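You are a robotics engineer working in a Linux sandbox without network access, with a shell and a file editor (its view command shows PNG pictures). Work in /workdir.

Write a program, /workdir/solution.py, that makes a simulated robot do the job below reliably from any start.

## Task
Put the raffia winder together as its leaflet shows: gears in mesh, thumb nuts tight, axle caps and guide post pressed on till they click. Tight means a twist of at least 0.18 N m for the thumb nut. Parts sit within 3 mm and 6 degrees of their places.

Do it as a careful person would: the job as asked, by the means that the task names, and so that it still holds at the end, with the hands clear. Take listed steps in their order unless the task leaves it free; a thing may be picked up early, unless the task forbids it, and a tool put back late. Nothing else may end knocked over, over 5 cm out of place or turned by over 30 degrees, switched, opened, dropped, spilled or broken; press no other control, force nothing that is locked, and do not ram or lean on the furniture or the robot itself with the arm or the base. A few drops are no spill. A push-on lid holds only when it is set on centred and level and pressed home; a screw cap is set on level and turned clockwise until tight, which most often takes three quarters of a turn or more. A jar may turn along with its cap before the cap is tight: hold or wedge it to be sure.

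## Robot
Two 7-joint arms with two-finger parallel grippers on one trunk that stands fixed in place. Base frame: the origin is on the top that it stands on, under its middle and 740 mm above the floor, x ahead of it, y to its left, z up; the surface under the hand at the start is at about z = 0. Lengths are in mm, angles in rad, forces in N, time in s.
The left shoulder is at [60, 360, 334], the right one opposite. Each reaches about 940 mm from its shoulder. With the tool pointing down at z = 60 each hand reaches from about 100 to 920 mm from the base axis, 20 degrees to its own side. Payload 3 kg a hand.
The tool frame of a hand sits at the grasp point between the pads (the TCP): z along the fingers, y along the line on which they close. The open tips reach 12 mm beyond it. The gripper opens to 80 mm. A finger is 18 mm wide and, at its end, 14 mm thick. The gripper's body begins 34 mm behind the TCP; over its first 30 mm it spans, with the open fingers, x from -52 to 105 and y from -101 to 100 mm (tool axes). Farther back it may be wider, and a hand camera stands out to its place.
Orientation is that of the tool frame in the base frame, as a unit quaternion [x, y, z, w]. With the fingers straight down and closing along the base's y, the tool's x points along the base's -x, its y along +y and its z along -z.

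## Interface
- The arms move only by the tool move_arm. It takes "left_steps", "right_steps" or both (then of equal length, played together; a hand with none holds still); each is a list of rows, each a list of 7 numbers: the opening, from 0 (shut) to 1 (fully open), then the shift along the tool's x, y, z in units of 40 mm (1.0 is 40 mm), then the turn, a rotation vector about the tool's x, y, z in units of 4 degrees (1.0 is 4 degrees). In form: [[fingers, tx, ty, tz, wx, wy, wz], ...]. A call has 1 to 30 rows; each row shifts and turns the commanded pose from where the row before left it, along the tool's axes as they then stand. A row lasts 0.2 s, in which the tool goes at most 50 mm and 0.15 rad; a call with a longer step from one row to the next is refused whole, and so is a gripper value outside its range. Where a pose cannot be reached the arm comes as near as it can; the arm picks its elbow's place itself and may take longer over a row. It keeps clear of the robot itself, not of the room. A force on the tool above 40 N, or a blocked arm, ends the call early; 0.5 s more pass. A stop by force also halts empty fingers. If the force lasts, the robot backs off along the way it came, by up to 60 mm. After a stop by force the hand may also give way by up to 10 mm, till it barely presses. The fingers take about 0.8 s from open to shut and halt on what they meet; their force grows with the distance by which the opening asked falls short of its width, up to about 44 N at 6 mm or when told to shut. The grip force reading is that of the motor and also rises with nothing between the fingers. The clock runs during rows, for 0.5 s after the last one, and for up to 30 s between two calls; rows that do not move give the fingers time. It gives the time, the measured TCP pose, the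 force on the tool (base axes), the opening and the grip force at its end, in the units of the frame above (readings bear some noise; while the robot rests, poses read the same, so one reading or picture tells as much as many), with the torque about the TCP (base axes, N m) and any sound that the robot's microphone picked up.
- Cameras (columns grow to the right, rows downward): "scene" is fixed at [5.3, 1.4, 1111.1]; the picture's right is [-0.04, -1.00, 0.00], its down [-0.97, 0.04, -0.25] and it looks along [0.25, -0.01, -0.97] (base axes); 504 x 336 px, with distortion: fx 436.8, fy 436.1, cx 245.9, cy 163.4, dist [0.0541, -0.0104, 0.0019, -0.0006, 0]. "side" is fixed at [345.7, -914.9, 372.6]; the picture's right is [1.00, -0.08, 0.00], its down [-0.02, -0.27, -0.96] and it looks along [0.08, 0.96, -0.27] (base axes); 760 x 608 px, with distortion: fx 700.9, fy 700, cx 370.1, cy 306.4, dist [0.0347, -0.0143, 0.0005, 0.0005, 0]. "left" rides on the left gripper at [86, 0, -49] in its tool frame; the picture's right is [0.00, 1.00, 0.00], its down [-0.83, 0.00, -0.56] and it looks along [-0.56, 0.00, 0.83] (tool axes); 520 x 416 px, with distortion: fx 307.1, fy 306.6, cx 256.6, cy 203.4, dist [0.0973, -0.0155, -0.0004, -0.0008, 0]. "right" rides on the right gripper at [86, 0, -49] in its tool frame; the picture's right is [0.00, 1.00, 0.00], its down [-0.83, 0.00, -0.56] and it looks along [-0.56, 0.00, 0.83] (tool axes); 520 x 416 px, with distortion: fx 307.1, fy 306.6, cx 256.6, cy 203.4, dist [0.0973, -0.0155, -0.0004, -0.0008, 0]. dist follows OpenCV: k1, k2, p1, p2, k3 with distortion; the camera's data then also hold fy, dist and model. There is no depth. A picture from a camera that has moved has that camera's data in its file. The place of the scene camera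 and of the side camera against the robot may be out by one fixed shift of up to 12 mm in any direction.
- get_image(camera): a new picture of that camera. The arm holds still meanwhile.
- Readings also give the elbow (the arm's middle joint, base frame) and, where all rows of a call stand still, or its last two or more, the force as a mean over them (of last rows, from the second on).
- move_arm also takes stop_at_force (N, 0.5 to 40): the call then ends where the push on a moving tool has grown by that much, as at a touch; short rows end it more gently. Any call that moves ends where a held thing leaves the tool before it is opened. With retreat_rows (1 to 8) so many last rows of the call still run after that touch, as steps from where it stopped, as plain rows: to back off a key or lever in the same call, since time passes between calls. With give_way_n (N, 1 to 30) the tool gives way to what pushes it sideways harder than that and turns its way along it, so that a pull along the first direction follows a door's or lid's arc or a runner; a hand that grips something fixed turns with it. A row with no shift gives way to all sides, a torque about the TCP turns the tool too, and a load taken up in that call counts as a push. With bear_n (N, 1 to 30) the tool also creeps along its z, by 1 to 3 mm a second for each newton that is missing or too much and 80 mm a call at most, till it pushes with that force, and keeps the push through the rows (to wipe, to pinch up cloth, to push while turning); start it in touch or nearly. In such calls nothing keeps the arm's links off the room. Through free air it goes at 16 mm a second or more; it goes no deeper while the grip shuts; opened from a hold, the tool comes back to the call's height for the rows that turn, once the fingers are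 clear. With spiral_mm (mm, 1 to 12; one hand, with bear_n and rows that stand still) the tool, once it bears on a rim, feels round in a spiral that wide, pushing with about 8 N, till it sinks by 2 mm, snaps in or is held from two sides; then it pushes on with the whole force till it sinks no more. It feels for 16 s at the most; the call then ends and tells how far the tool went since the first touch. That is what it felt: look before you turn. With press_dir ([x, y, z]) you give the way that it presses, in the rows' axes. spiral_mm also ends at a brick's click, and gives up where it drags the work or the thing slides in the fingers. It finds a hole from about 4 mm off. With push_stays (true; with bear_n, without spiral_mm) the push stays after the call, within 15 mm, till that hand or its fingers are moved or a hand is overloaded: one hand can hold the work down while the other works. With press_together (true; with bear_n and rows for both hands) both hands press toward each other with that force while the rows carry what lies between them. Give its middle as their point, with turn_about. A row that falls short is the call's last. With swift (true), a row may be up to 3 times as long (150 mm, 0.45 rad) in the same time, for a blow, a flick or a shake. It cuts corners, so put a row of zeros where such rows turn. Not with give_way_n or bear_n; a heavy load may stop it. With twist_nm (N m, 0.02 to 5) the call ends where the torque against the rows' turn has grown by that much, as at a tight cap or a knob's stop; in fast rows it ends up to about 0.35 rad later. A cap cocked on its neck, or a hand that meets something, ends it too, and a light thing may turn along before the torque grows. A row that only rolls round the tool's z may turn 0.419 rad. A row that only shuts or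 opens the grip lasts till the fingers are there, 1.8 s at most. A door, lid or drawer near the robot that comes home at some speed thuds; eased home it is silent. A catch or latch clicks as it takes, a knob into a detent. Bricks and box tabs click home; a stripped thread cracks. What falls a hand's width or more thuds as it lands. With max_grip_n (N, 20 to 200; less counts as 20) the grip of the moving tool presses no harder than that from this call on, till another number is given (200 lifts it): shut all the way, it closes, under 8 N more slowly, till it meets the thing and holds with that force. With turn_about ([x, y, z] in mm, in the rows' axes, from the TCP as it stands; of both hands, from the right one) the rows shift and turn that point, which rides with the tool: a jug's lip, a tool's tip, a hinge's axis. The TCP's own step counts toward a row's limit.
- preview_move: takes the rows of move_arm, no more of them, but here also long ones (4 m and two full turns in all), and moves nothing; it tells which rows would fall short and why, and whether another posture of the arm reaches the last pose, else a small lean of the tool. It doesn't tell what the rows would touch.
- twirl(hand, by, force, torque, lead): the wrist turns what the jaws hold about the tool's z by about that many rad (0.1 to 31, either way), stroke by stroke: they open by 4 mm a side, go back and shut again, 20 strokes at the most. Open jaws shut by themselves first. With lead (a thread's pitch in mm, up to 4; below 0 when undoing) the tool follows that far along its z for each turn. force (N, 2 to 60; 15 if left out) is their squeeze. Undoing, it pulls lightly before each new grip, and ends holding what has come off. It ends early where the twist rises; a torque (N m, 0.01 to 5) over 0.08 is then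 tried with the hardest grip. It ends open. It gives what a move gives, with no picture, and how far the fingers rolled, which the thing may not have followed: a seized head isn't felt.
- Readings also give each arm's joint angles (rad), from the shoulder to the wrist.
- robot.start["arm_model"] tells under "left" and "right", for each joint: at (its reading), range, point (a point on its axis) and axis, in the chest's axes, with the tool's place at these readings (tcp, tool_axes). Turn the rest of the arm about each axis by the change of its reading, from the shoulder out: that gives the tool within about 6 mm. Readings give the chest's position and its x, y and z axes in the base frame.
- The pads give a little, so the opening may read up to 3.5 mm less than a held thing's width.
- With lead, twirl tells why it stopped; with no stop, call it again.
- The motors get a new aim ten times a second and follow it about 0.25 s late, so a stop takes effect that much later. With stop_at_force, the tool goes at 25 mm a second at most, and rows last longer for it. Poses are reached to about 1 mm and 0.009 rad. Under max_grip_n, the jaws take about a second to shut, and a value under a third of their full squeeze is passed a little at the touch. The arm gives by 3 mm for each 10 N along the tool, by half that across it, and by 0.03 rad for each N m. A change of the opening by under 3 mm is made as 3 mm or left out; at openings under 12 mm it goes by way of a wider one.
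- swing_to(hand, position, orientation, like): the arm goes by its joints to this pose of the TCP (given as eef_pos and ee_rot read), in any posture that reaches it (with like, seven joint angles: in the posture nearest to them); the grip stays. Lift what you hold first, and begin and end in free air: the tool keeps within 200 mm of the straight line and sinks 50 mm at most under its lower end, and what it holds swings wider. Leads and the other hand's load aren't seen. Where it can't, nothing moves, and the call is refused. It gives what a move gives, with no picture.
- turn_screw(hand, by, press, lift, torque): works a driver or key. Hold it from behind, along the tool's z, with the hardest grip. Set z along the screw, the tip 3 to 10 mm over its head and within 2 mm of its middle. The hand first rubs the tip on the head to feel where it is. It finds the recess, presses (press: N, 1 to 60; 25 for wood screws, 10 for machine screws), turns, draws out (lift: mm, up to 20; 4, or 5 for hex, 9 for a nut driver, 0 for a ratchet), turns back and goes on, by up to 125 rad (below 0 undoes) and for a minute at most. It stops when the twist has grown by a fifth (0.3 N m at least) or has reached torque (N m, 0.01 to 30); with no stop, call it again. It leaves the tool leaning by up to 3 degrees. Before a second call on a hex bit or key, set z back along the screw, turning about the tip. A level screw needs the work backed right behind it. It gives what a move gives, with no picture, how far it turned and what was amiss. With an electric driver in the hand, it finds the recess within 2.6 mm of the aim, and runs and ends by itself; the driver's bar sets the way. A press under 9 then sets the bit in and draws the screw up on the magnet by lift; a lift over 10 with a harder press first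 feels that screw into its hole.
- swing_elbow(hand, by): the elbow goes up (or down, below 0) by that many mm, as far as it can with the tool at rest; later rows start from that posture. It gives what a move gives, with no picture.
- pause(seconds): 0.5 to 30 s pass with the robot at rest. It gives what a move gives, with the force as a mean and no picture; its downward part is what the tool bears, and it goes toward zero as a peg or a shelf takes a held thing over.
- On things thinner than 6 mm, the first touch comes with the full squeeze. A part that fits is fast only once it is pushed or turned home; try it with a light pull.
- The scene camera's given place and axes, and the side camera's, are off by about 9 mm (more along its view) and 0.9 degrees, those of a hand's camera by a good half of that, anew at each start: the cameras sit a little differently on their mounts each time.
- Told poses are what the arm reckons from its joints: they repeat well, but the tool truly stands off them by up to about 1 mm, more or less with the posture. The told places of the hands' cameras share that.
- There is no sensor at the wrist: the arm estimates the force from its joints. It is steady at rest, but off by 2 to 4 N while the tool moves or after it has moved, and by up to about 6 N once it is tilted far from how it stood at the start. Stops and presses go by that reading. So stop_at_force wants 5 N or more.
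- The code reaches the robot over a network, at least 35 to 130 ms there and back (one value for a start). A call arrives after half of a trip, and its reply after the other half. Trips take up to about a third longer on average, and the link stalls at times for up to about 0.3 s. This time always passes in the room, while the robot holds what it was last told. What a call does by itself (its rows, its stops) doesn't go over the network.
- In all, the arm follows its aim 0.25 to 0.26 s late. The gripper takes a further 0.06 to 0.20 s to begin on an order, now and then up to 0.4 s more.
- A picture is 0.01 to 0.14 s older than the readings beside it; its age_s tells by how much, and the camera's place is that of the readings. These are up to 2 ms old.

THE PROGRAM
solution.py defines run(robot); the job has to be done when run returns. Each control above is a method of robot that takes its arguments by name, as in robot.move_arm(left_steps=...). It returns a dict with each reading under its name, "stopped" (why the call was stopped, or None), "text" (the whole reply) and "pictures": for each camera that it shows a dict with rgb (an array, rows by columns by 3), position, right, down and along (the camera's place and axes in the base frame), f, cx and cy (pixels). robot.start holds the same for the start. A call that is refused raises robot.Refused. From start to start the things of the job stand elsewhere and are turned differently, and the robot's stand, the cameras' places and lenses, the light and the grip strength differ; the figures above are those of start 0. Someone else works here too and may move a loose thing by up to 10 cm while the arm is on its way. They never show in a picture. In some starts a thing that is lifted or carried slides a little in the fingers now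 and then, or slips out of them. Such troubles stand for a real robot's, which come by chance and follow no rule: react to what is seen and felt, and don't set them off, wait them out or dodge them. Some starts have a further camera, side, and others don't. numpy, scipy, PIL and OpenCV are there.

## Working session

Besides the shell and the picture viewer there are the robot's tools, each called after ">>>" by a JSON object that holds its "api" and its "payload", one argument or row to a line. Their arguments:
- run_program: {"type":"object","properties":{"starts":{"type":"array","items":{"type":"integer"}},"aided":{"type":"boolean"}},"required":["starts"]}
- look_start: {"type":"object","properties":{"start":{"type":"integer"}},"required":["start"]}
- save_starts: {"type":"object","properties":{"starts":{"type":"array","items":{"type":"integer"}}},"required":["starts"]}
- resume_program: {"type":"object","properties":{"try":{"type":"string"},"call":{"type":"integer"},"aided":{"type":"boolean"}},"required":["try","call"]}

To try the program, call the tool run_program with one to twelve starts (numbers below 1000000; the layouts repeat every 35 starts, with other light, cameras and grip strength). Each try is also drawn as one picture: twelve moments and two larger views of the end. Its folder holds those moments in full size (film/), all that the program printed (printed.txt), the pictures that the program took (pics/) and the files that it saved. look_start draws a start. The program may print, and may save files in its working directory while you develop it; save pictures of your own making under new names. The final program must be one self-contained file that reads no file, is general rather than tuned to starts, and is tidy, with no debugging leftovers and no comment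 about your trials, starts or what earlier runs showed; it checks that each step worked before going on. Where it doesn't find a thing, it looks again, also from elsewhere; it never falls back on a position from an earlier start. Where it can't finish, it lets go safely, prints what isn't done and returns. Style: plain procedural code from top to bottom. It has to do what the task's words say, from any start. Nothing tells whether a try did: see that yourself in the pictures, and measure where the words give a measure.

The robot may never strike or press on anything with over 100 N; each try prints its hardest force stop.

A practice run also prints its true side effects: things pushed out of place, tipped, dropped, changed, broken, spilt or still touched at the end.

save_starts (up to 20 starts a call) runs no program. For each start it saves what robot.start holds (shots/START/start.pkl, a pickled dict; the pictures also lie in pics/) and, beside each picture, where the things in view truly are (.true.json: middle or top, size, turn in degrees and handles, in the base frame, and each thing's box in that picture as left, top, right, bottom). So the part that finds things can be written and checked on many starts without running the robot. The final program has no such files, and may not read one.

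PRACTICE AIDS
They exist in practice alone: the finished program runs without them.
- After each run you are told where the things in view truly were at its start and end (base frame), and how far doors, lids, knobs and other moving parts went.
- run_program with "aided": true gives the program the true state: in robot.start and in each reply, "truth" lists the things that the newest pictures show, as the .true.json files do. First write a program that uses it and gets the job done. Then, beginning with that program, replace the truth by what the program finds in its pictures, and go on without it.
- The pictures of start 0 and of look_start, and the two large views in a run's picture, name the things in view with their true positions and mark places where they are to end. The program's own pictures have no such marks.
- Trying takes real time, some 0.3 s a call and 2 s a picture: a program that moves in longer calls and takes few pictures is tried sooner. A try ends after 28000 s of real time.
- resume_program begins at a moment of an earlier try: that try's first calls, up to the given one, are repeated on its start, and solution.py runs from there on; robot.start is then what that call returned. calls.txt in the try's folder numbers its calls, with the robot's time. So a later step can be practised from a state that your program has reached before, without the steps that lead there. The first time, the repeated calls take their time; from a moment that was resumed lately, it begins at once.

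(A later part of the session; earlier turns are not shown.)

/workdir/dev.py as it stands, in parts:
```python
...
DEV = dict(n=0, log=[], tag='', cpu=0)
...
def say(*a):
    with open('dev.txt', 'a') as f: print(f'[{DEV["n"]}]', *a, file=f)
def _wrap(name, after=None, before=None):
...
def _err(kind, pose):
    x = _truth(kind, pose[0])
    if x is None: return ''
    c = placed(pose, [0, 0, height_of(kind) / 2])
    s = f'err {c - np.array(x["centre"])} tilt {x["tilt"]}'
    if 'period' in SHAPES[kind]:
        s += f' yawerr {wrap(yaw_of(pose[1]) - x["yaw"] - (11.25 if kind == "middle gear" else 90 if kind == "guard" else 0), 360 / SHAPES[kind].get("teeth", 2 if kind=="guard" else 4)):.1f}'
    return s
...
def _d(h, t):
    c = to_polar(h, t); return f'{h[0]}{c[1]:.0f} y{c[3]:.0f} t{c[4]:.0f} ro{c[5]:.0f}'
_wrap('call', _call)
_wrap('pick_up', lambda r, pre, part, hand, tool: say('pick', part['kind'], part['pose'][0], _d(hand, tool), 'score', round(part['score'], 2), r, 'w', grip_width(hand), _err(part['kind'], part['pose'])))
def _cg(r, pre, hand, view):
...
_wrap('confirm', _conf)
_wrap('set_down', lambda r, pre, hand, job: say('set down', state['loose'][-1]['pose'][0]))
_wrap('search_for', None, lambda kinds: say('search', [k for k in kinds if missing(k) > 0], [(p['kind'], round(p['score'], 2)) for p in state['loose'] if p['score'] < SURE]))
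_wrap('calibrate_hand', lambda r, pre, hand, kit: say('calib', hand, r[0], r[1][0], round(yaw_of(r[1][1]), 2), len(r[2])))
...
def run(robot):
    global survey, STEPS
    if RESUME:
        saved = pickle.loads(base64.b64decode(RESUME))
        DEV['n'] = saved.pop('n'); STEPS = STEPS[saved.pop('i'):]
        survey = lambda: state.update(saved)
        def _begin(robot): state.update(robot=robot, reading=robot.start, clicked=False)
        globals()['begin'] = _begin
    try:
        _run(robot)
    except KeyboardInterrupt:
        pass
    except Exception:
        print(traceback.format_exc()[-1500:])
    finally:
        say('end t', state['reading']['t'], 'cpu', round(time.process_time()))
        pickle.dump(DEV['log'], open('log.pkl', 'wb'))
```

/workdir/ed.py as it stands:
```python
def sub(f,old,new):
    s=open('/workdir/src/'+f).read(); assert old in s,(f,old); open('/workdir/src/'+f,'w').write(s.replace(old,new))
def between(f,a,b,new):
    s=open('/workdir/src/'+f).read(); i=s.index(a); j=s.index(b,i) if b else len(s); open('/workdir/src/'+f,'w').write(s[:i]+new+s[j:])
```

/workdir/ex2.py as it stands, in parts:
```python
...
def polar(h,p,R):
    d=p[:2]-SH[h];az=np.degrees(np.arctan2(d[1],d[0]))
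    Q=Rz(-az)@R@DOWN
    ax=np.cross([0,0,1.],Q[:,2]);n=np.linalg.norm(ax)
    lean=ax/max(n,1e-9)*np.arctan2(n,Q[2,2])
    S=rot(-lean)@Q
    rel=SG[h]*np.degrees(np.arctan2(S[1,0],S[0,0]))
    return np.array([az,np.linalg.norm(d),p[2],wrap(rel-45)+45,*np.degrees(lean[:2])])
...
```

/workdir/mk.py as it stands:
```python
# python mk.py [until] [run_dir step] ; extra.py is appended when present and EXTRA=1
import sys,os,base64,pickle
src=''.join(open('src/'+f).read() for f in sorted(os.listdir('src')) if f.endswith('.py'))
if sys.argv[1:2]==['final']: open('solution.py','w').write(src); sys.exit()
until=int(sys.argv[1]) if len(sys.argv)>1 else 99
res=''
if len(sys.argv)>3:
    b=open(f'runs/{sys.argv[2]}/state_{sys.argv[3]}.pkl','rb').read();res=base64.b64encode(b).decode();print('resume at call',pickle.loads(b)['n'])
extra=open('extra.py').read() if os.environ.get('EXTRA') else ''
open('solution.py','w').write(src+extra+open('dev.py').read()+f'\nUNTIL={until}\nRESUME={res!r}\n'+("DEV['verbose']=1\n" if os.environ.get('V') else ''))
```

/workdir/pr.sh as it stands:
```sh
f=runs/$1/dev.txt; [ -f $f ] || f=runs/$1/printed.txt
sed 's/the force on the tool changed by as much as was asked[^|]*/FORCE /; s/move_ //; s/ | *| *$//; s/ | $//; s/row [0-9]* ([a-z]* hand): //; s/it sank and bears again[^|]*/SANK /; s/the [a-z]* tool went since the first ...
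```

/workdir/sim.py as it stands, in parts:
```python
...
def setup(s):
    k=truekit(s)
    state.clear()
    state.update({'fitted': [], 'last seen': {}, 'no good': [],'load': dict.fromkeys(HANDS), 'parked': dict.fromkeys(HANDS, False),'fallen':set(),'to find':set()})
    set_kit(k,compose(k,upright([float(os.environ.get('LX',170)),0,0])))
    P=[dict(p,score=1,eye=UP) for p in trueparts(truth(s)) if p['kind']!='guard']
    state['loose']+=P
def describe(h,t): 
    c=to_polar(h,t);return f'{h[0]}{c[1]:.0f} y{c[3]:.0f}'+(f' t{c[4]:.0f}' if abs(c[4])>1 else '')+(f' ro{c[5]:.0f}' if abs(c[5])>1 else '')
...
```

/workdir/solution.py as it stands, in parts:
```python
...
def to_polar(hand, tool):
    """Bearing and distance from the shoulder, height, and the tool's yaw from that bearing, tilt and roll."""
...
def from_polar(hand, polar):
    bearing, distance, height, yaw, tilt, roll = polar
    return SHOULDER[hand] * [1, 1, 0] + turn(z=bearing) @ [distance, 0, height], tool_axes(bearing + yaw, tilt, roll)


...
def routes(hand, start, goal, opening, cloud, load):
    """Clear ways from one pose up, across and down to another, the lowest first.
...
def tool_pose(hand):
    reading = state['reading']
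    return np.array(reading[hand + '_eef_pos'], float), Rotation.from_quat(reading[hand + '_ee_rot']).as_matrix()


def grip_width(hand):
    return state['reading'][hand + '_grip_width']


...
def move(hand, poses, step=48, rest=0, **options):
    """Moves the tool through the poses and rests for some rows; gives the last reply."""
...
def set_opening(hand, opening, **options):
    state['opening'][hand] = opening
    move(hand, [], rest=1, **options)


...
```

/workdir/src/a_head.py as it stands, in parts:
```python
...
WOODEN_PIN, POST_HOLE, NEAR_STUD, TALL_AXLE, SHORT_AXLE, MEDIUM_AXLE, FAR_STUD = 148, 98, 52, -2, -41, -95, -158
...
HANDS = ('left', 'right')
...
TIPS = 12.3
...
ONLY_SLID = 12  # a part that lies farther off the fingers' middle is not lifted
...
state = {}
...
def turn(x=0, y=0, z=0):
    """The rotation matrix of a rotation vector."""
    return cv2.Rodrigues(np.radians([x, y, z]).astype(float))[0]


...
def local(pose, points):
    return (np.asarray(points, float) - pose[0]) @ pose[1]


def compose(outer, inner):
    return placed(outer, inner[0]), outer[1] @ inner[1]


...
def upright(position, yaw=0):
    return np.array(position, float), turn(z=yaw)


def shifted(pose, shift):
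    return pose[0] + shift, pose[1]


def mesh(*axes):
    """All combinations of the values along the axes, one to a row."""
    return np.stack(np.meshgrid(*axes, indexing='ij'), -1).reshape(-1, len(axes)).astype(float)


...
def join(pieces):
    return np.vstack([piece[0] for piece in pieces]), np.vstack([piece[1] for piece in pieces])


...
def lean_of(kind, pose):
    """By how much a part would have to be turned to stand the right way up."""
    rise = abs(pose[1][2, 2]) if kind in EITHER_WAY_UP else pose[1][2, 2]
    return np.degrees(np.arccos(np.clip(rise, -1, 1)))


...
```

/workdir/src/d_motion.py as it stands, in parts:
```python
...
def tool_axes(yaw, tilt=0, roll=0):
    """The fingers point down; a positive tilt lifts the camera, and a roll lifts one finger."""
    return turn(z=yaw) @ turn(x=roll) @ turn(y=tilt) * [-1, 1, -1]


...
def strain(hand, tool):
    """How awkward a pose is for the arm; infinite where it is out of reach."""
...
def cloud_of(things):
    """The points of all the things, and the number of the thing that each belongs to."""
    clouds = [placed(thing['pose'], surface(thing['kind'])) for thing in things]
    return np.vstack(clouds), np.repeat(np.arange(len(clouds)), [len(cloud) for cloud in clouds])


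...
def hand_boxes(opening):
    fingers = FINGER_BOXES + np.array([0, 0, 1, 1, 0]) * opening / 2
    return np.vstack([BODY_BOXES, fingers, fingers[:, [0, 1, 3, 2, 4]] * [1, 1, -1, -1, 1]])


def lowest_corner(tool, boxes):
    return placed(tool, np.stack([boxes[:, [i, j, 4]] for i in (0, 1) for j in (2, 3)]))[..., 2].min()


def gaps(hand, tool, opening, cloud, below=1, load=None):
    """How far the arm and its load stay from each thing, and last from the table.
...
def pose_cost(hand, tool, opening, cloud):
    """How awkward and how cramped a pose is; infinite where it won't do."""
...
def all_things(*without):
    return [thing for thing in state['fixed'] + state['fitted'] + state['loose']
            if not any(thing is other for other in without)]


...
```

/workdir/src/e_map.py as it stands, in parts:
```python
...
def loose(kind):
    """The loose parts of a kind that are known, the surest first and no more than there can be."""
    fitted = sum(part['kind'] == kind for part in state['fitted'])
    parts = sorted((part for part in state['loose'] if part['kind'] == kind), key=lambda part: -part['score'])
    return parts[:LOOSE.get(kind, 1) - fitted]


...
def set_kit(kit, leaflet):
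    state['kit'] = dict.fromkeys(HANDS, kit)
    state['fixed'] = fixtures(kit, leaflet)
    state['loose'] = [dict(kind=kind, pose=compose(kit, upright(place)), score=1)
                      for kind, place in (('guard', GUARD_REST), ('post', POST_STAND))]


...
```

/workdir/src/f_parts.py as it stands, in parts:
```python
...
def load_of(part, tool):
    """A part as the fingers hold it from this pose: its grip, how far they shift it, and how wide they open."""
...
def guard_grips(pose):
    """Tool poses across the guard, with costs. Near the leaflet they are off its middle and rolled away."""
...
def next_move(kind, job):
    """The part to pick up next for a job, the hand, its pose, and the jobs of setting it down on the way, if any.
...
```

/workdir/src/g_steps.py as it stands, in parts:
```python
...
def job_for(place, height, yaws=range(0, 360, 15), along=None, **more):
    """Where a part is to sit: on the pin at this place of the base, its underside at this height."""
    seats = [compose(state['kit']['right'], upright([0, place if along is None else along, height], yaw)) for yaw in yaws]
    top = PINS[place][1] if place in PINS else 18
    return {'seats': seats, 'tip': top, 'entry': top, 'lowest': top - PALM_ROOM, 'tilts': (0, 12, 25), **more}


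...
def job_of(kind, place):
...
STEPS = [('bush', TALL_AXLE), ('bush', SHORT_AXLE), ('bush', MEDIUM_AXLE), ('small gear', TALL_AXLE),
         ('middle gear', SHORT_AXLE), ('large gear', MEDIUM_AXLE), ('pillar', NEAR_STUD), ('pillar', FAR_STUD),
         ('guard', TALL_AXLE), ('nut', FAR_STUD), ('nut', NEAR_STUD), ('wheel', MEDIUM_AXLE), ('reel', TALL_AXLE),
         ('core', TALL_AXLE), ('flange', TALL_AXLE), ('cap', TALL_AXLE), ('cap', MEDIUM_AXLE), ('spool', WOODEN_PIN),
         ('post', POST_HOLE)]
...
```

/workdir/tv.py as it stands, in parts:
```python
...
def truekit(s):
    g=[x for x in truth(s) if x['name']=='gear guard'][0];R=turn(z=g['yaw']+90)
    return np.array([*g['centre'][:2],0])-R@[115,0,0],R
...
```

```bash
cd /workdir; export OMP_NUM_THREADS=1 OPENBLAS_NUM_THREADS=1; cat > q.py <<'E'
from sim import *
os.environ['LX']='158'
setup(18)
state['loose']=state['loose'][:2]
g=loose('guard')[0];things=all_things();cloud=cloud_of(things)
kit=state['kit']['right']
for depth in (2.5,0,-1,-2):
 for roll in (4,6,8,10):
  for off in (14,16):
    sunk = depth + (22 + off / 2) * np.sin(np.radians(roll))
    tool = compose(g['pose'], ([-off, 0, TIPS - sunk], turn(y=-roll) @ tool_axes(90)))
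    r=gaps('right',tool,80,cloud)
    print(depth,roll,off,round(lowest_corner(tool,hand_boxes(80)[10:]),1),[(things[i]['kind'],round(r[i],1)) for i in np.argsort(r[:-1])[:3]])
E
python q.py; python - <<'E'
import pickle
print(pickle.load(open('/workdir/leaflets.pkl','rb')))
E
```

```text
2.5 4 14 3.7 [('base', np.float64(0.0)), ('leaflet', np.float64(0.0)), ('guard', np.float64(4.3))]
2.5 4 16 3.6 [('base', np.float64(0.0)), ('leaflet', np.float64(1.2)), ('guard', np.float64(2.3))]
2.5 6 14 0.8 [('base', np.float64(0.0)), ('leaflet', np.float64(1.0)), ('guard', np.float64(4.4))]
2.5 6 16 0.7 [('base', np.float64(0.0)), ('guard', np.float64(2.4)), ('leaflet', np.float64(3.0))]
2.5 8 14 -2.1 [('base', np.float64(0.0)), ('leaflet', np.float64(2.7)), ('guard', np.float64(4.5))]
2.5 8 16 -2.2 [('base', np.float64(0.0)), ('guard', np.float64(2.5)), ('leaflet', np.float64(4.7))]
2.5 10 14 -4.9 [('base', np.float64(0.0)), ('guard', np.float64(4.5)), ('leaflet', np.float64(5.0))]
2.5 10 16 -5.1 [('base', np.float64(0.0)), ('guard', np.float64(2.5)), ('leaflet', np.float64(6.9))]
0 4 14 6.2 [('base', np.float64(0.0)), ('leaflet', np.float64(0.0)), ('guard', np.float64(4.5))]
0 4 16 6.1 [('base', np.float64(0.0)), ('leaflet', np.float64(1.0)), ('guard', np.float64(2.5))]
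0 6 14 3.3 [('base', np.float64(0.0)), ('leaflet', np.float64(0.7)), ('guard', np.float64(4.6))]
0 6 16 3.2 [('base', np.float64(0.0)), ('guard', np.float64(2.6)), ('leaflet', np.float64(2.7))]
0 8 14 0.4 [('base', np.float64(0.0)), ('leaflet', np.float64(3.3)), ('guard', np.float64(4.8))]
0 8 16 0.3 [('base', np.float64(0.0)), ('guard', np.float64(2.8)), ('leaflet', np.float64(5.0))]
0 10 14 -2.4 [('base', np.float64(0.0)), ('guard', np.float64(4.9)), ('leaflet', np.float64(6.2))]
0 10 16 -2.6 [('base', np.float64(0.0)), ('guard', np.float64(2.9)), ('leaflet', np.float64(7.9))]
-1 4 14 7.2 [('base', np.float64(0.0)), ('leaflet', np.float64(0.0)), ('guard', np.float64(4.5))]
-1 4 16 7.1 [('base', np.float64(0.0)), ('leaflet', np.float64(1.0)), ('guard', np.float64(2.5))]
-1 6 14 4.3 [('base', np.float64(0.0)), ('leaflet', np.float64(0.9)), ('guard', np.float64(4.7))]
-1 6 16 4.2 [('base', np.float64(0.0)), ('leaflet', np.float64(2.7)), ('guard', np.float64(2.7))]
-1 8 14 1.4 [('base', np.float64(0.0)), ('leaflet', np.float64(4.0)), ('guard', np.float64(4.9))]
-1 8 16 1.3 [('base', np.float64(0.0)), ('guard', np.float64(2.9)), ('leaflet', np.float64(5.4))]
-1 10 14 -1.4 [('base', np.float64(0.0)), ('guard', np.float64(5.1)), ('leaflet', np.float64(6.7))]
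-1 10 16 -1.6 [('base', np.float64(0.0)), ('guard', np.float64(3.1)), ('leaflet', np.float64(8.4))]
-2 4 14 8.2 [('base', np.float64(0.0)), ('leaflet', np.float64(0.0)), ('guard', np.float64(4.6))]
-2 4 16 8.1 [('base', np.float64(0.0)), ('leaflet', np.float64(0.9)), ('guard', np.float64(2.6))]
-2 6 14 5.3 [('base', np.float64(0.0)), ('leaflet', np.float64(1.8)), ('guard', np.float64(4.9))]
-2 6 16 5.2 [('base', np.float64(0.0)), ('guard', np.float64(2.9)), ('leaflet', np.float64(3.1))]
-2 8 14 2.4 [('base', np.float64(0.0)), ('leaflet', np.float64(4.7)), ('guard', np.float64(5.1))]
-2 8 16 2.3 [('base', np.float64(0.0)), ('guard', np.float64(3.1)), ('leaflet', np.float64(6.0))]
-2 10 14 -0.4 [('base', np.float64(0.0)), ('guard', np.float64(5.3)), ('leaflet', np.float64(7.2))]
-2 10 16 -0.6 [('base', np.float64(0.0)), ('guard', np.float64(3.3)), ('leaflet', np.float64(8.8))]
{0: (array([173.,  14.,   0.]), np.float64(-0.5)), 1: (array([181.,   1.,   0.]), np.float64(0.0)), 2: (array([181.,   2.,   0.]), np.float64(0.25)), 3: (array([169., -63.,   0.]), np.float64(-1.0)), 4: (array([180.,   2.,   0.]), np.float64(-0.25)), 5: (array([183., -26.,   0.]), np.float64(-0.5)), 6: (array([166., -10.,   0.]), np.float64(-0.25)), 7: (array([173.17157288,  12.        ,   0.        ]), np.float64(-1.0)), 8: (array([172., -29.,   0.]), np.float64(1.0)), 9: (array([182.,   2.,   0.]), np.float64(0.0)), 10: (array([183., -34.,   0.]), np.float64(0.25)), 11: (array([178.,  25.,   0.]), np.float64(1.25)), 12: (array([174., -18.,   0.]), np.float64(-2.5)), 13: (array([179.,   3.,   0.]), np.float64(0.0)), 14: (array([168.,  66.,   0.]), np.float64(-2.25)), 15: (array([167., -67.,   0.]), np.float64(1.0)), 16: (array([167., -30.,   0.]), np.float64(3.0)), 17: (array([183.,  -4.,   0.]), np.float64(0.25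)), 18: (array([156.,  11.,   0.]), np.float64(0.0)), 19: (array([181.,   4.,   0.]), np.float64(-0.25)), 20: (array([175.,  -4.,   0.]), np.float64(-1.5)), 21: (array([181.,   1.,   0.]), np.float64(0.0)), 22: (array([178.,  78.,   0.]), np.float64(1.5)), 23: (array([180.,   1.,   0.]), np.float64(0.25)), 24: (array([172.,  28.,   0.]), np.float64(1.75)), 25: (array([172.,   7.,   0.]), np.float64(-0.25)), 26: (array([179.,   2.,   0.]), np.float64(0.0)), 27: (array([180.,   3.,   0.]), np.float64(0.0)), 28: (array([175., -15.,   0.]), np.float64(1.25)), 29: (array([169.,   2.,   0.]), np.float64(-0.25)), 30: (array([167.,   1.,   0.]), np.float64(2.0)), 31: (array([180.,   1.,   0.]), np.float64(0.0)), 32: (array([163.,  27.,   0.]), np.float64(-0.5)), 33: (array([180.,   1.,   0.]), np.float64(-1.25)), 34: (array([182., -27.,   0.]), np.float64(-2.0))}
```

```bash
cd /workdir; cat > q.py <<'E'
from ed import *
between('f_parts.py', "def guard_grips(", "def grips_of", '''def guard_grips(pose):
    """Tool poses across the guard, with costs. Near the leaflet they are off its middle and rolled away."""
    lifting = mesh((5, 2.5, 0, -1), (0, 4), (0, 4, 8), range(-42, 43, 7), (90, -90))
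    sliding = mesh([-0.5], (4, 8), [15], (-100, -42, -28, 28, 42, 93, 100), (90, -90))
    for depth, roll, off, along, yaw in np.vstack([lifting, sliding]):
        sunk = depth + (22 + off / 2) * np.sin(np.radians(roll))
        tool = compose(pose, ([-off, along, TIPS - sunk], turn(y=-roll) @ tool_axes(yaw)))
        if lowest_corner(tool, hand_boxes(min(56 + 2 * off, 80))) > 0.5:
            firmness = abs(along) / 50 if off > ONLY_SLID else (along / 40) ** 2 + (5 - depth) ** 2 / 6
            yield tool, firmness + roll / 4 + off / 8


''')
E
python q.py; export OMP_NUM_THREADS=1 OPENBLAS_NUM_THREADS=1; cat > q2.py <<'E'
from sim import *
LF=pickle.load(open('leaflets.pkl','rb'))
for s in map(int,sys.argv[1:]):
    setup(s);k=truekit(s);lp,ly=LF[s];lp=lp.copy();lp[0]=max(lp[0],158)
    parts=[p for p in state['loose'][2:] if p['kind'] not in ('bush','pillar') and 'gear' not in p['kind']]
    set_kit(k,compose(k,upright(lp,ly)));state['loose']+=parts
    for kind,place in STEPS[:8]: state['fitted'].append(dict(kind=kind,pose=job_for(place,28 if 'gear' in kind else 18)['seats'][0]))
    job=job_of('guard',TALL_AXLE);out=[]
    for it in range(3):
        try: part,hand,tool,aside=next_move('guard',job)
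        except Trouble as e: out.append(str(e));break
        load=load_of(part,tool);t=local(part['pose'],tool[0])
        out.append(f'{part["kind"]} {describe(hand,tool)} at {t.round(1)} cost {pose_cost(hand,tool,load["opening"],cloud_of(all_things())):.1f}'+(' aside' if aside else ''))
        if load['shift']<ONLY_SLID: break
        part['pose']=shifted(part['pose'],(compose(tool,load['grip'])[0]-part['pose'][0])*[1,1,0])
    print(s,int(lp[0]),' | '.join(out),flush=True)
E
(python q2.py 18 32 0 6 3 8 12 20 24 28 1 5 & python q2.py 15 16 30 14 29 25 7 11 22 34 2 10; wait) 2>&1 | cut -c1-220
```

```text
18 158 guard r601 y45 ro-8 at [-15.  100.    8.7] cost 88.7 | guard r508 y56 ro-4 at [ -4.  -42.   10.6] cost 8.4
15 167 guard r463 y67 ro-4 at [-15.  -42.   10.7] cost 12.1 | guard r460 y67 at [ -4.  -42.    9.8] cost 5.9
32 163 guard r511 y56 ro-4 at [-15.  -42.   10.7] cost 13.2 | guard r508 y56 ro-4 at [ -4.  -42.   10.6] cost 4.7
16 167 guard r511 y56 ro-4 at [-15.  -42.   10.7] cost 12.0 | guard r508 y56 at [ -4.  -42.    9.8] cost 4.7
0 173 guard r580 y49 ro-4 at [ -4.  -42.    8.1] cost 6.3
30 167 guard r648 y42 ro-4 at [ -8.  -42.   10.5] cost 6.8
6 166 guard r572 y48 ro-4 at [-15.  -42.   10.7] cost 12.2 | guard r570 y48 at [ -4.  -42.    9.8] cost 7.2
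14 168 guard r572 y48 ro-4 at [-15.  -42.   10.7] cost 12.8 | guard r573 y48 ro-4 at [  0.  -42.   10.8] cost 5.0
3 169 guard r440 y79 ro-4 at [ -8.  -42.   10.5] cost 5.0
29 169 guard r545 y52 ro-4 at [ -8.  -42.   10.5] cost 5.3
8 172 guard r520 y57 ro-4 at [ -4.  -42.    8.1] cost 6.3
25 172 guard r473 y67 ro-4 at [ -4.  -42.    8.1] cost 6.8
12 174 guard r549 y53 ro-4 at [ -4.  -42.    8.1] cost 6.3
7 173 guard r435 y-0 ro-4 at [ -4.  -42.    8.1] cost 6.3
20 175 guard r520 y57 ro-4 at [ -4.  -42.    8.1] cost 5.7
11 178 guard r491 y62 at [ -8.  -42.    9.8] cost 2.9
24 172 guard r651 y42 ro-4 at [ -4.  -42.    8.1] cost 5.9
22 178 guard r424 y64 at [ -8.  -42.    9.8] cost 2.5
28 175 guard r580 y49 ro-4 at [ -4.  -42.    8.1] cost 4.7
34 182 guard r469 y67 at [ -8.  -42.    9.8] cost 2.5
1 181 guard r424 y64 at [ -8.  -42.    9.8] cost 2.5
2 181 guard r516 y57 at [ -8.  -42.    9.8] cost 2.5
5 183 guard r516 y57 at [ -8.  -42.    9.8] cost 2.4
10 183 guard r447 y59 at [ -8.  -42.    9.8] cost 2.3
```

```bash
cd /workdir; export OMP_NUM_THREADS=1 OPENBLAS_NUM_THREADS=1; cat > q.py <<'E'
from sim import *
LF=pickle.load(open('leaflets.pkl','rb'))
s=18
setup(s);k=truekit(s);lp,ly=LF[s];lp=lp.copy();lp[0]=max(lp[0],158)
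parts=[p for p in state['loose'][2:] if p['kind'] not in ('bush','pillar') and 'gear' not in p['kind']]
set_kit(k,compose(k,upright(lp,ly)));state['loose']+=parts
for kind,place in STEPS[:8]: state['fitted'].append(dict(kind=kind,pose=job_for(place,28 if 'gear' in kind else 18)['seats'][0]))
g=loose('guard')[0];things=all_things();cloud=cloud_of(things)
for roll in (6,8):
 for along in (-110,-49,-42,-35,90,95,100,105,110):
  for yaw in (90,-90):
    depth,off=-.5,15
    sunk = depth + (22 + off / 2) * np.sin(np.radians(roll))
    tool = compose(g['pose'], ([-off, along, TIPS - sunk], turn(y=-roll) @ tool_axes(yaw)))
    r=gaps('right',tool,80,cloud)
    if r.min()>0:print(roll,along,yaw,[(things[i]['kind'],float(round(r[i],1))) for i in np.argsort(r[:-1])[:4]],[round(strain(h,tool),1) for h in HANDS])
E
python q.py
```

```text
6 -49 90 [('middle gear', 1.0), ('base', 1.2), ('leaflet', 1.7), ('guard', 3.7)] [inf, np.float64(0.1)]
6 -49 -90 [('middle gear', 1.0), ('base', 1.2), ('leaflet', 1.7), ('guard', 3.7)] [np.float64(0.3), inf]
6 -42 90 [('middle gear', 1.0), ('base', 1.2), ('leaflet', 1.7), ('guard', 3.7)] [inf, np.float64(0.1)]
6 -42 -90 [('middle gear', 1.0), ('base', 1.2), ('leaflet', 1.7), ('guard', 3.7)] [np.float64(0.2), inf]
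6 -35 90 [('middle gear', 1.0), ('base', 1.2), ('leaflet', 1.7), ('small gear', 2.4)] [inf, np.float64(0.1)]
6 -35 -90 [('middle gear', 1.0), ('base', 1.2), ('leaflet', 1.7), ('small gear', 2.4)] [np.float64(0.2), inf]
6 90 90 [('base', 1.2), ('leaflet', 1.7), ('rest', 2.5), ('guard', 3.7)] [inf, np.float64(0.2)]
6 95 90 [('base', 1.2), ('leaflet', 1.7), ('guard', 3.7), ('rest', 6.4)] [inf, np.float64(0.2)]
6 100 90 [('base', 1.2), ('leaflet', 1.7), ('guard', 3.7), ('rest', 11.2)] [inf, np.float64(0.2)]
6 105 90 [('base', 1.2), ('leaflet', 1.7), ('guard', 3.7), ('rest', 16.2)] [inf, np.float64(0.2)]
6 110 90 [('base', 1.2), ('leaflet', 1.7), ('guard', 3.7), ('post', 16.1)] [inf, np.float64(0.2)]
8 90 90 [('base', 0.6), ('rest', 3.0), ('guard', 3.9), ('leaflet', 4.4)] [inf, np.float64(0.2)]
8 95 90 [('base', 0.6), ('guard', 3.9), ('leaflet', 4.4), ('rest', 6.6)] [inf, np.float64(0.3)]
8 100 90 [('base', 0.6), ('guard', 3.9), ('leaflet', 4.4), ('rest', 11.4)] [inf, np.float64(0.3)]
8 105 90 [('base', 0.6), ('guard', 3.9), ('leaflet', 4.4), ('rest', 16.3)] [inf, np.float64(0.3)]
8 110 90 [('base', 0.6), ('guard', 3.9), ('leaflet', 4.4), ('post', 16.1)] [inf, np.float64(0.3)]
```

```bash
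cd /workdir; cat > q.py <<'E'
from ed import *
sub('f_parts.py', "(4, 8), [15], (-100, -42, -28, 28, 42, 93, 100)", "(4, 8), [14], (-100, -42, -28, 28, 42, 100)")
s=open('dev.py').read()
s=s.replace("say('pick', part['kind'], part['pose'][0], _d(hand, tool), 'score', round(part['score'], 2), r,","say('pick', part['kind'], part['pose'][0], _d(hand, tool), 'score', round(part['score'], 2), r, *(['LEAN', round(lean_of(part['kind'], part['pose']))] if lean_of(part['kind'], part['pose']) > 3 else []),")
s=s.replace("_wrap('set_down', lambda r, pre, hand, job: say('set down', state['loose'][-1]['pose'][0]))","_wrap('set_down', lambda r, pre, hand, job: say('set down', r, tool_pose(hand)[0], _d(hand, tool_pose(hand))))\n_wrap('find_guard', lambda r, pre, view, near: say('find guard', r[0][0], round(r[1], 2), round(lean_of('guard', r[0])), _err('guard', r[0])))\n_wrap('caught_by_pin', lambda r, *a: say('caught', bool(r)))")
s=s.replace("_wrap('search_for', None, lambda kinds:","_wrap('search_for', lambda r, pre, kinds: len(kinds) == 1 and say('found', [(p['pose'][0].round().tolist(), round(lean_of(p['kind'], p['pose'])), round(float(p['score']), 2), _err(p['kind'], p['pose'])) for p in loose(kinds[0])]), lambda kinds:")
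s=s.replace("survey = lambda: state.update(saved)","survey = lambda: state.update({'fallen': set(), 'to find': set(), **saved})")
open('dev.py','w').write(s)
E
python q.py; cat > extra.py <<'E'

# DEV: lets parts go in mid-carry
DROPS = {'bush': 3, 'pillar': 2, 'nut': 2, 'cap': 2}
_travel = travel
def travel(hand, goal, opening=None):
    load = state['load'][hand]
    key = load and (load['kind'], len(state['fitted']))
    if load and DROPS.get(load['kind']) and load['standing'] and key not in DEV.setdefault('dropped', []):
        DEV['dropped'].append(key)
        DROPS[load['kind']] -= 1
        rng = np.random.default_rng(int(abs(state['kit']['left'][0][0]) * 1000) + len(state['fitted']))
        cloud = cloud_of(all_things())
        poses = next(routes(hand, tool_pose(hand), goal, grip_width(hand), cloud, load), None)
        if poses:
            k = int(rng.uniform(0, 0.8) * len(poses))
            if k: move(hand, poses[:k])
            here = tool_pose(hand); polar = to_polar(hand, here); tilt = 0
            for tilt in (rng.uniform(45, 70), 45, -35, 30):
                pose = from_polar(hand, [*polar[:4], tilt, 0])
                if strain(hand, pose) < np.inf and gaps(hand, pose, 60, cloud, 10, load).min() > 10:
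                    move(hand, [pose]); break
            say('DROP', load['kind'], tool_pose(hand)[0], 'kit', local(state['kit'][hand], tool_pose(hand)[0]), round(tilt))
            set_opening(hand, min(load['width'] + 14, 80)); set_opening(hand, 0)
    return _travel(hand, goal, opening)
E
EXTRA=1 python mk.py; python -c "
import ast;ast.parse(open('solution.py').read())"; python -m pyflakes solution.py 2>/dev/null | head
```

```text
(no output)
```

>>> {"api": "run_program", "payload": {
  "starts": [0,1,9],
  "aided": true
}}

```text
start 0: the program ran to its end; ended at 735 s after 351 calls; force stops 0; side effects: none; picture: runs/027_start0/film.png
truly, at the start (base frame, mm): brass bush middle [229.0, -190.0, 5.0], turned 81.0 degrees; brass bush middle [347.0, 362.0, 5.0], turned 159.0 degrees; brass bush middle [308.0, -293.0, 5.0], turned -148.0 degrees; large gear middle [498.0, -368.0, 20.0], turned -146.0 degrees; small gear middle [231.0, -357.0, 20.0], turned -77.0 degrees; middle gear middle [374.0, -377.0, 9.0], turned 19.0 degrees; pillar middle [137.0, 217.0, 14.0], turned -54.0 degrees; pillar middle [178.0, 302.0, 14.0], turned -158.0 degrees; gear guard middle [500.0, 65.0, 15.0], turned -90.0 degrees; hand wheel middle [252.0, -92.0, 20.0], turned 174.0 degrees; reel middle [488.0, 344.0, 27.0], turned 20.0 degrees; card core middle [85.0, 220.0, 24.0], turned -173.0 degrees; top flange middle [216.0, 163.0, 9.0], turned -141.0 degrees; small raffia spool middle [179.0, 431.0, 25.0], turned -76.0 degrees; thumb nut middle [244.0, 78.0, 7.0], turned -33.0 degrees; thumb nut middle [393.0, -236.0, 7.0], turned 96.0 degrees
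truly, at the end (base frame, mm): brass bush middle [385.0, 63.0, 23.0], turned 97.0 degrees; brass bush middle [385.0, -30.0, 23.0], turned 97.0 degrees; brass bush middle [385.0, 24.0, 23.0], turned -143.0 degrees; large gear middle [385.0, -30.0, 48.0], turned -90.0 degrees; small gear middle [385.0, 63.0, 48.0], turned -90.0 degrees; middle gear middle [385.0, 24.0, 37.0], turned 135.0 degrees; pillar middle [86.0, 250.0, 8.0], turned -110.0 degrees; pillar middle [385.0, 117.0, 32.0], turned -96.0 degrees; gear guard middle [362.0, 341.0, 3.0], turned 44.0 degrees; hand wheel middle [252.0, -92.0, 20.0], turned 174.0 degrees; reel middle [488.0, 344.0, 27.0], turned 20.0 degrees; card core middle [84.0, 220.0, 24.0], turned -172.0 degrees; top flange middle [216.0, 163.0, 9.0], turned -141.0 degrees; small raffia spool middle [179.0, 431.0, 25.0], turned -76.0 degrees; thumb nut middle [244.0, 78.0, 7.0], turned -33.0 degrees; thumb nut middle [393.0, -236.0, 7.0], turned 96.0 degrees
Looking for it again: the bush slipped from the fingers.
Looking for it again: the bush slipped from the fingers.
Looking for it again: the bush slipped from the fingers.
Looking for it again: the pillar slipped from the fingers.
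Stopped: the pillar cannot be gripped. Not fitted: pillar, guard, nut, nut, wheel, reel, core, flange, cap, cap, spool, post

start 1: the program ran to its end; ended at 400 s after 588 calls; force stops 2, the hardest at 58 N; side effects: none; picture: runs/027_start1/film.png
truly, at the start (base frame, mm): brass bush middle [261.0, -119.0, 5.0], turned -112.0 degrees; brass bush middle [261.0, 213.0, 5.0], turned -61.0 degrees; brass bush middle [450.0, -330.0, 5.0], turned 127.0 degrees; large gear middle [475.0, -460.0, 20.0], turned -127.0 degrees; small gear middle [134.0, -229.0, 20.0], turned 159.0 degrees; middle gear middle [220.0, -238.0, 9.0], turned 74.0 degrees; pillar middle [527.0, 101.0, 14.0], turned 176.0 degrees; pillar middle [465.0, 129.0, 14.0], turned -36.0 degrees; gear guard middle [450.0, -135.0, 15.0], turned -90.0 degrees; hand wheel middle [268.0, -392.0, 20.0], turned 138.0 degrees; reel middle [489.0, 217.0, 27.0], turned -169.0 degrees; card core middle [156.0, -142.0, 24.0], turned 25.0 degrees; top flange middle [224.0, 74.0, 9.0], turned 28.0 degrees; small raffia spool middle [328.0, 287.0, 25.0], turned 4.0 degrees; thumb nut middle [204.0, -79.0, 7.0], turned -71.0 degrees; thumb nut middle [460.0, -566.0, 7.0], turned -39.0 degrees
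truly, at the end (base frame, mm): 
Looking for it again: the bush slipped from the fingers.
Looking for it again: the bush slipped from the fingers.
Stopped: the right arm was stopped on its way. Not fitted: bush, bush, small gear, middle gear, large gear, pillar, pillar, guard, nut, nut, wheel, reel, core, flange, cap, cap, spool, post

start 9: the program ran to its end; ended at 483 s after 214 calls; force stops 0; side effects: none; picture: runs/027_start9/film.png
truly, at the start (base frame, mm): brass bush middle [252.0, 170.0, 5.0], turned -52.0 degrees; brass bush middle [317.0, -26.0, 5.0], turned 106.0 degrees; brass bush middle [303.0, -111.0, 5.0], turned -122.0 degrees; large gear middle [398.0, -470.0, 20.0], turned 113.0 degrees; small gear middle [165.0, -229.0, 20.0], turned 65.0 degrees; middle gear middle [281.0, 67.0, 9.0], turned 94.0 degrees; pillar middle [172.0, 56.0, 14.0], turned -76.0 degrees; pillar middle [206.0, 180.0, 14.0], turned 152.0 degrees; gear guard middle [500.0, -35.0, 15.0], turned -90.0 degrees; hand wheel middle [485.0, -263.0, 20.0], turned -167.0 degrees; reel middle [527.0, 378.0, 27.0], turned 94.0 degrees; card core middle [131.0, 168.0, 24.0], turned -27.0 degrees; top flange middle [400.0, 351.0, 9.0], turned -12.0 degrees; small raffia spool middle [533.0, 228.0, 25.0], turned -62.0 degrees; thumb nut middle [267.0, -53.0, 7.0], turned 30.0 degrees; thumb nut middle [528.0, -402.0, 7.0], turned 167.0 degrees
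truly, at the end (base frame, mm): brass bush middle [385.0, -76.0, 23.0], turned 53.0 degrees; brass bush middle [356.0, -36.0, 27.0], turned 134.0 degrees; brass bush middle [385.0, -37.0, 23.0], turned -117.0 degrees; large gear middle [398.0, -470.0, 20.0], turned 113.0 degrees; small gear middle [165.0, -229.0, 20.0], turned 65.0 degrees; middle gear middle [281.0, 67.0, 9.0], turned 94.0 degrees; pillar middle [172.0, 56.0, 14.0], turned -76.0 degrees; pillar middle [149.0, 124.0, 14.0], turned 152.0 degrees; gear guard middle [500.0, -35.0, 15.0], turned -90.0 degrees; hand wheel middle [485.0, -263.0, 20.0], turned -167.0 degrees; reel middle [527.0, 378.0, 27.0], turned 94.0 degrees; card core middle [131.0, 168.0, 24.0], turned -27.0 degrees; top flange middle [400.0, 351.0, 9.0], turned -12.0 degrees; small raffia spool middle [533.0, 228.0, 25.0], turned -62.0 degrees; thumb nut middle [267.0, -53.0, 7.0], turned 30.0 degrees; thumb nut middle [528.0, -402.0, 7.0], turned 167.0 degrees
Looking for it again: the bush slipped from the fingers.
Looking for it again: the bush slipped from the fingers.
Looking for it again: the bush slipped from the fingers.
Stopped: the bush cannot be gripped. Not fitted: bush, small gear, middle gear, large gear, pillar, pillar, guard, nut, nut, wheel, reel, core, flange, cap, cap, spool, post
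```

```bash
cd /workdir; for s in 0 1 9; do echo "--- $s"; sh pr.sh 027_start$s 210 | grep -v 'PREVIEW\|on pin\|calib\|confirm\|lowered\| over ' | head -48; done
```

```text
--- 0
[54] search [] [('small gear', np.float64(0.46))]
[60] survey leaflet [array([170., 15., 0.])] guard:1.00 post:1.00 wheel:0.75 flange:0.74 small gear:0.79 spool:0.76 bush:0.84 large gear:0.56 middle gear:0.67 reel:0.66 core:0.75 cap:0.83 nut:0.70 bush:0.81 bus
[60] ===== 0 bush t 105.2
[68] pick bush [345.3 362.4 0. ] l285 y-0 t12 ro0 score 0.86 True w 16.8 err [-1.7 0.4 -0.3] tilt 0
[70] DROP bush [396.9 105.9 169.2] kit [12.4 39.6 169.2] 67
[71] l [396.7 105.9 168.9] F [0.8 0.8 -2.1] Mz 0.14 w 32.8 | | heard: thud
[72] caught False
[72] search ['bush'] []
[81] found [([308.0, -294.0, -0.0], 0, 0.84, 'err [-0.3 -0.6 -0.4] tilt 0'), ([467.0, 6.0, -0.0], 0, 0.82, 'err [-0.6 -0.5 -0.4] tilt 180'), ([229.0, -190.0, 0.0], 0, 0.81, 'err [0.2 0.3 -0.3] tilt 0')]
[87] pick bush [229.9 -187.6 -0.1] l575 y13 t0 ro0 score 0.85 True w 17.9 err [0.9 2.4 -0.5] tilt 0
[90] grip 0.81 moved [-0.8 0. -0.1] [0. 0. -0.] err [0.4 1.2 -0.5] tilt 0
[96] ===== 1 bush t 171.1
[103] pick bush [309.8 -291.8 0. ] l699 y-111 t12 ro0 score 0.83 True w 17.3 err [1.8 1.2 -0.3] tilt 0
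[105] DROP bush [302.6 -292.3 129.9] kit [-83.1 -358.4 129.9] -35
[106] l [302.5 -292.3 129.7] F [1. 0.9 0.2] Mz -0.1 w 32.5 | | heard: thud
[107] caught False
[107] search ['bush'] []
[114] found [([467.0, 6.0, -0.0], 0, 0.82, 'err [-0.6 -0.5 -0.4] tilt 180'), ([215.0, -268.0, 0.0], 0, 0.56, 'err [-0.5 0.2 -4.3] tilt 90')]
[117] pick bush [219.7 -267.5 9.3] r183 y-1 t35 ro0 score 0.54 False LEAN 90 w 30.9 err [-0.8 -0.3 0.3] tilt 90
[123] pick bush [210.8 -266.7 9.4] r183 y-20 t45 ro0 score 0.55 True LEAN 90 w 16.8 err [-0.7 2.1 0.4] tilt 90
[124] r [241.1 -261.6 17. ] F [-0.1 1.8 0.1] Mz 0.32 w 16.8 | FORCE
[126] set down False [240.6 -261.6 61.9] r206 y-18 t45 ro-0
[126] search ['bush'] []
[133] found [([467.0, 6.0, -0.0], 0, 0.82, 'err [-0.6 -0.5 -0.4] tilt 180'), ([234.0, -263.0, 9.0], 90, 0.57, 'err [0.1 -0.5 0.3] tilt 90')]
[136] ELBOW right [-0.5 -0.1 0.9 3. 0.3 0.7 -3.1] [113.0, -312.9, 653.0]
[140] ELBOW right [-0.5 -0.1 1. 3. 0.3 0.7 -3.1] [113.1, -311.9, 653.1]
[140] pick bush [234.8 -263.2 9.1] r205 y161 t-28 ro0 score 0.79 True LEAN 90 w 16.8 err [1.4 -0.3 0.1] tilt 90
[147] set down True [161.4 5.9 61.6] r380 y0 t45 ro-0
[147] search ['bush'] []
[152] ELBOW left [0. -0. 1.3 2.4 0. 1.3 -0. ] [69.9, 280.9, 651.1]
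[153] found [([160.0, 3.0, -0.0], 0, 0.88, 'err [-0.3 2. -0.4] tilt 180'), ([467.0, 6.0, -0.0], 0, 0.82, 'err [-0.6 -0.5 -0.4] tilt 180')]
[160] pick bush [160.5 3. -0.2] l371 y29 t12 ro0 score 0.89 True w 17.7 err [0.5 2. -0.5] tilt 180
[163] grip 0.66 moved [-0.5 0. -0.2] [-0. -0.1 0. ] err [-0.3 2.4 -0.1] tilt 180
[170] ===== 2 bush t 353.3
[177] pick guard [487. 68.2 12. ] l544 y-52 t0 ro4 score 1 False w 55.6 
[183] pick guard [486.4 68.6 11.9] l539 y-51 t0 ro0 score 1 True w 43.5 
[186] grip 0.63 moved [-1.5 0. 1.5] [0. -1.2 -0.2] 
[187] l [390.2 369.9 12.3] F [-1. 0.9 1.2] Mz -0.09 w 43.5 | FORCE
[189] set down True [390.1 369.6 56.8] l330 y44 t-1 ro0
[189] search [] [('bush', np.float64(0.48))]
[192] found [([467.0, 8.0, -0.0], 0, 0.86, '')]
[200] r [468.6 5.4 16.6] F [-0.1 -0.5 0.4] Mz 0.17 w 30.8 | FORCE
[202] pick bush [467.8 5.3 0.1] r548 y93 t0 ro0 score 0.79 False w 30.8 
[210] l [468.6 6.4 16.2] F [0.1 -1.3 1. ] Mz -0.04 w 30.4 | FORCE
[212] pick bush [468.4 6.9 0. ] l540 y-184 t0 ro0 score 0.79 True w 16.7 
[213] DROP bush [468.4 7.3 74.3] kit [83.6 -59.2 74.3] -35
[215] caught False
[215] search ['bush'] []
--- 1
[12] ELBOW right [0.2 -0.2 0.9 2.2 0.1 1.5 -0.1] [38.2, -296.9, 653.9]
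[56] search [] [('large gear', np.float64(0.46))]
[62] survey leaflet [array([178., -3., 0.])] guard:1.00 post:1.00 wheel:0.80 middle gear:0.92 large gear:0.78 flange:0.81 bush:0.91 reel:0.69 spool:0.72 nut:0.78 cap:0.83 nut:0.79 bush:0.82 core:0.76 bush:0.78 
[62] ===== 0 bush t 115.4
[68] pick bush [450.3 -330.1 -0.1] r391 y26 t0 ro0 score 0.83 True w 18.0 err [0.3 -0.1 -0.4] tilt 0
[70] DROP bush [412.1 -231.5 170.3] kit [76.7 -96.3 170.3] 49
[71] r [412.1 -231.4 170.2] F [0.9 1.2 -4.1] Mz -0.24 w 33.1 | | heard: thud
[72] caught False
[72] search ['bush'] []
[75] found [([261.0, -119.0, -0.0], 0, 0.91, ''), ([261.0, 214.0, -0.0], 0, 0.78, ''), ([405.0, -336.0, -0.0], 0, 0.76, '')]
[81] pick bush [404.5 -335.7 -0. ] r347 y-4 t12 ro0 score 0.82 True w 18.0 
[84] grip 0.59 moved [-0.4 -0. -0.1] [-0. -0. 0.] err [0.7 0.3 -0.2] tilt 180
[90] ===== 1 bush t 163.4
[100] pick bush [260.6 -118.4 -0.3] l520 y-83 t12 ro0 score 0.91 True w 18.0 
[102] DROP bush [254.7 -122.6 82.9] kit [-80.2 12.4 82.9] 53
[104] caught False
[104] search ['bush'] []
[238] found [([261.0, 214.0, -0.0], 0, 0.78, ''), ([278.0, -118.0, -0.0], 0, 0.72, '')]
[306] pick bush [261. 213.9 -0.1] r609 y19 t12 ro0 score 0.78 False w 26.9 
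[377] pick bush [262.9 212.6 0. ] r608 y19 t0 ro0 score 0.78 True w 17.3 
[380] grip 0.79 moved [-0.2 -0. -0.1] [-0. -0. 0.] 
[381] r [319.6 160.4 14.7] F [0.2 -0.8 0.1] Mz -0.1 w 17.0 | FORCE
[383] set down True [319.2 160. 59.3] r581 y12 t0 ro-0
[385] ELBOW right [-2.2 1.4 2. 2.3 -1.1 1.8 0.9] [-58.9, -652.0, 417.9]
[391] pick bush [319.6 160.2 0. ] l328 y-7 t12 ro0 score 1 False w 0.0 
[395] pick bush [319.6 160.2 0. ] l328 y8 t12 ro0 score 1 False w 0.0 
[399] pick bush [319.6 160.2 0. ] l328 y-22 t12 ro0 score 1 False w 0.0 
[403] pick bush [319.6 160.2 0. ] l328 y-37 t12 ro0 score 1 False w 0.0 
[407] pick bush [319.6 160.2 0. ] l328 y23 t12 ro0 score 1 False w 0.0 
[411] pick bush [319.6 160.2 0. ] l328 y-52 t12 ro0 score 1 False w 0.0 
[415] pick bush [319.6 160.2 0. ] l328 y38 t12 ro0 score 1 False w 0.0 
[419] pick bush [319.6 160.2 0. ] l328 y-67 t12 ro0 score 1 False w 0.0 
[423] pick bush [319.6 160.2 0. ] l328 y67 t12 ro0 score 1 False w 0.0 
[427] pick bush [319.6 160.2 0. ] l328 y-82 t12 ro0 score 1 False w 0.0 
[431] pick bush [319.6 160.2 0. ] l328 y82 t12 ro0 score 1 False w 0.0 
[503] pick bush [319.7 160.1 0. ] r582 y12 t12 ro0 score 1 True w 17.0 
[505] ELBOW right [-0.4 -0.3 1.1 2.9 0.9 0.6 0.9] [28.0, -267.0, 645.9]
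[508] r [332.1 -173. 123.9] F [-2.1 2. 2.2] Mz -0.23 w 17.0 | the force on the tool passed its limit at 58 N (the readings are 
[583] grip 0.5 moved [0.1 -0. -0. ] [0. -0.1 -0. ] 
[584] r [380.8 -399.7 15.2] F [-0.5 0.4 -1.3] Mz -0.23 w 17.0 | the force on the tool passed its limit at 40 N (the readings are
[586] set down True [380.7 -399.6 59.8] r323 y7 t12 ro0
[588] end t 400.3 cpu 132
--- 9
[54] search [] []
[54] survey leaflet [array([179., 3., 0.])] guard:1.00 post:1.00 middle gear:0.94 wheel:0.76 flange:0.78 spool:0.75 bush:0.90 reel:0.69 bush:0.86 cap:0.86 large gear:0.58 nut:0.76 nut:0.80 bush:0.83 core:0.70 c
[54] ===== 0 bush t 69.8
[60] pick bush [303.4 -111.1 0. ] l530 y48 t0 ro0 score 0.86 True w 17.2 err [0.4 -0.1 -0.3] tilt 0
[61] DROP bush [303.3 -110.9 93. ] kit [-81.8 -75.8 93. ] 30
[63] caught False
[63] search ['bush'] []
[70] found [([317.0, -26.0, -0.0], 0, 0.9, 'err [-0.1 -0.1 -0.4] tilt 0'), ([296.0, -111.0, 0.0], 0, 0.87, 'err [-1.2 0.2 -0.3] tilt 0'), ([252.0, 171.0, -0.0], 0, 0.83, 'err [-0.5 1.2 -0.4] tilt 0')]
[76] pick bush [296.1 -111.2 -0. ] r343 y-17 t0 ro0 score 0.87 True w 17.2 err [-0.9 -0.2 -0.4] tilt 0
[79] grip 0.7 moved [-0.3 -0.1 -0. ] [-0. -0. -0.] err [-0.6 -0.1 -0.8] tilt 0
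[86] ===== 1 bush t 152.4
[94] pick bush [252.2 170.3 0.1] l270 y15 t12 ro0 score 0.83 True w 17.2 err [0.2 0.3 -0.3] tilt 0
[96] DROP bush [371.5 -34.3 171.1] kit [-13.5 0.8 171.1] 67
[97] l [371.4 -34.4 169.6] F [-0.7 -0.4 5.4] Mz -0.04 w 33.0 | | heard: thud
[98] caught False
[98] search ['bush'] []
[103] found [([317.0, -26.0, -0.0], 0, 0.9, 'err [-0.1 -0.1 -0.4] tilt 0'), ([359.0, -17.0, 18.0], 0, 0.74, 'err [-1.1 0. -0.3] tilt 0')]
[112] pick bush [358.9 -17. 18. ] l481 y-128 t12 ro0 score 0.74 True w 17.5 err [-1.1 0. -0.3] tilt 0
[115] grip 0.61 moved [0.6 0. 0. ] [-0. -0.1 0. ] err [-1. 0.3 0.1] tilt 0
[122] ===== 2 bush t 242.6
[128] pick bush [317.1 -25.4 0. ] l463 y-109 t12 ro0 score 0.9 True w 18.2 err [0.1 0.6 -0.3] tilt 0
[130] DROP bush [340.7 -69.3 131.4] kit [-44.3 -34.2 131.4] 65
[132] caught False
[132] search ['bush'] []
[138] found [([354.0, -34.0, 18.0], 0, 0.5, 'err [0.9 1.9 -4.3] tilt 90')]
[145] pick bush [353.9 -34.1 18. ] r439 y102 t12 ro0 score 0.5 False w 31.0 err [0.9 1.9 -4.3] tilt 90
[156] pick bush [353.9 -34.1 18. ] l491 y-157 t12 ro0 score 0.5 False w 30.7 err [-1.1 -0.1 -4.3] tilt 90
[167] pick bush [353.9 -34.1 18. ] r439 y87 t12 ro0 score 0.5 False w 30.7 err [-1.1 -0.1 -4.3] tilt 90
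[167] search ['bush'] []
[185] ELBOW right [0.4 -0.2 1. 2.5 0.2 1.3 -0.1] [15.1, -302.4, 652.1]
[195] ELBOW left [0.3 -0.9 1. 2.9 0.5 1.5 -0.6] [-168.9, 361.0, 566.8]
[202] ELBOW right [0.1 -0.6 1. 2.8 0.3 1.5 -0.4] [-89.1, -307.1, 619.9]
[212] found [([486.0, 176.0, 25.0], 90, 0.52, 'err [101.5 208.4 2.3] tilt 0')]
[214] pick bush [486.5 176. 25.3] r682 y39 t25 ro0 score 0.52 False LEAN 90 w 30.7 err [101.5 208.4 2.3] tilt 0
[214] end t 483.2 cpu 121
```

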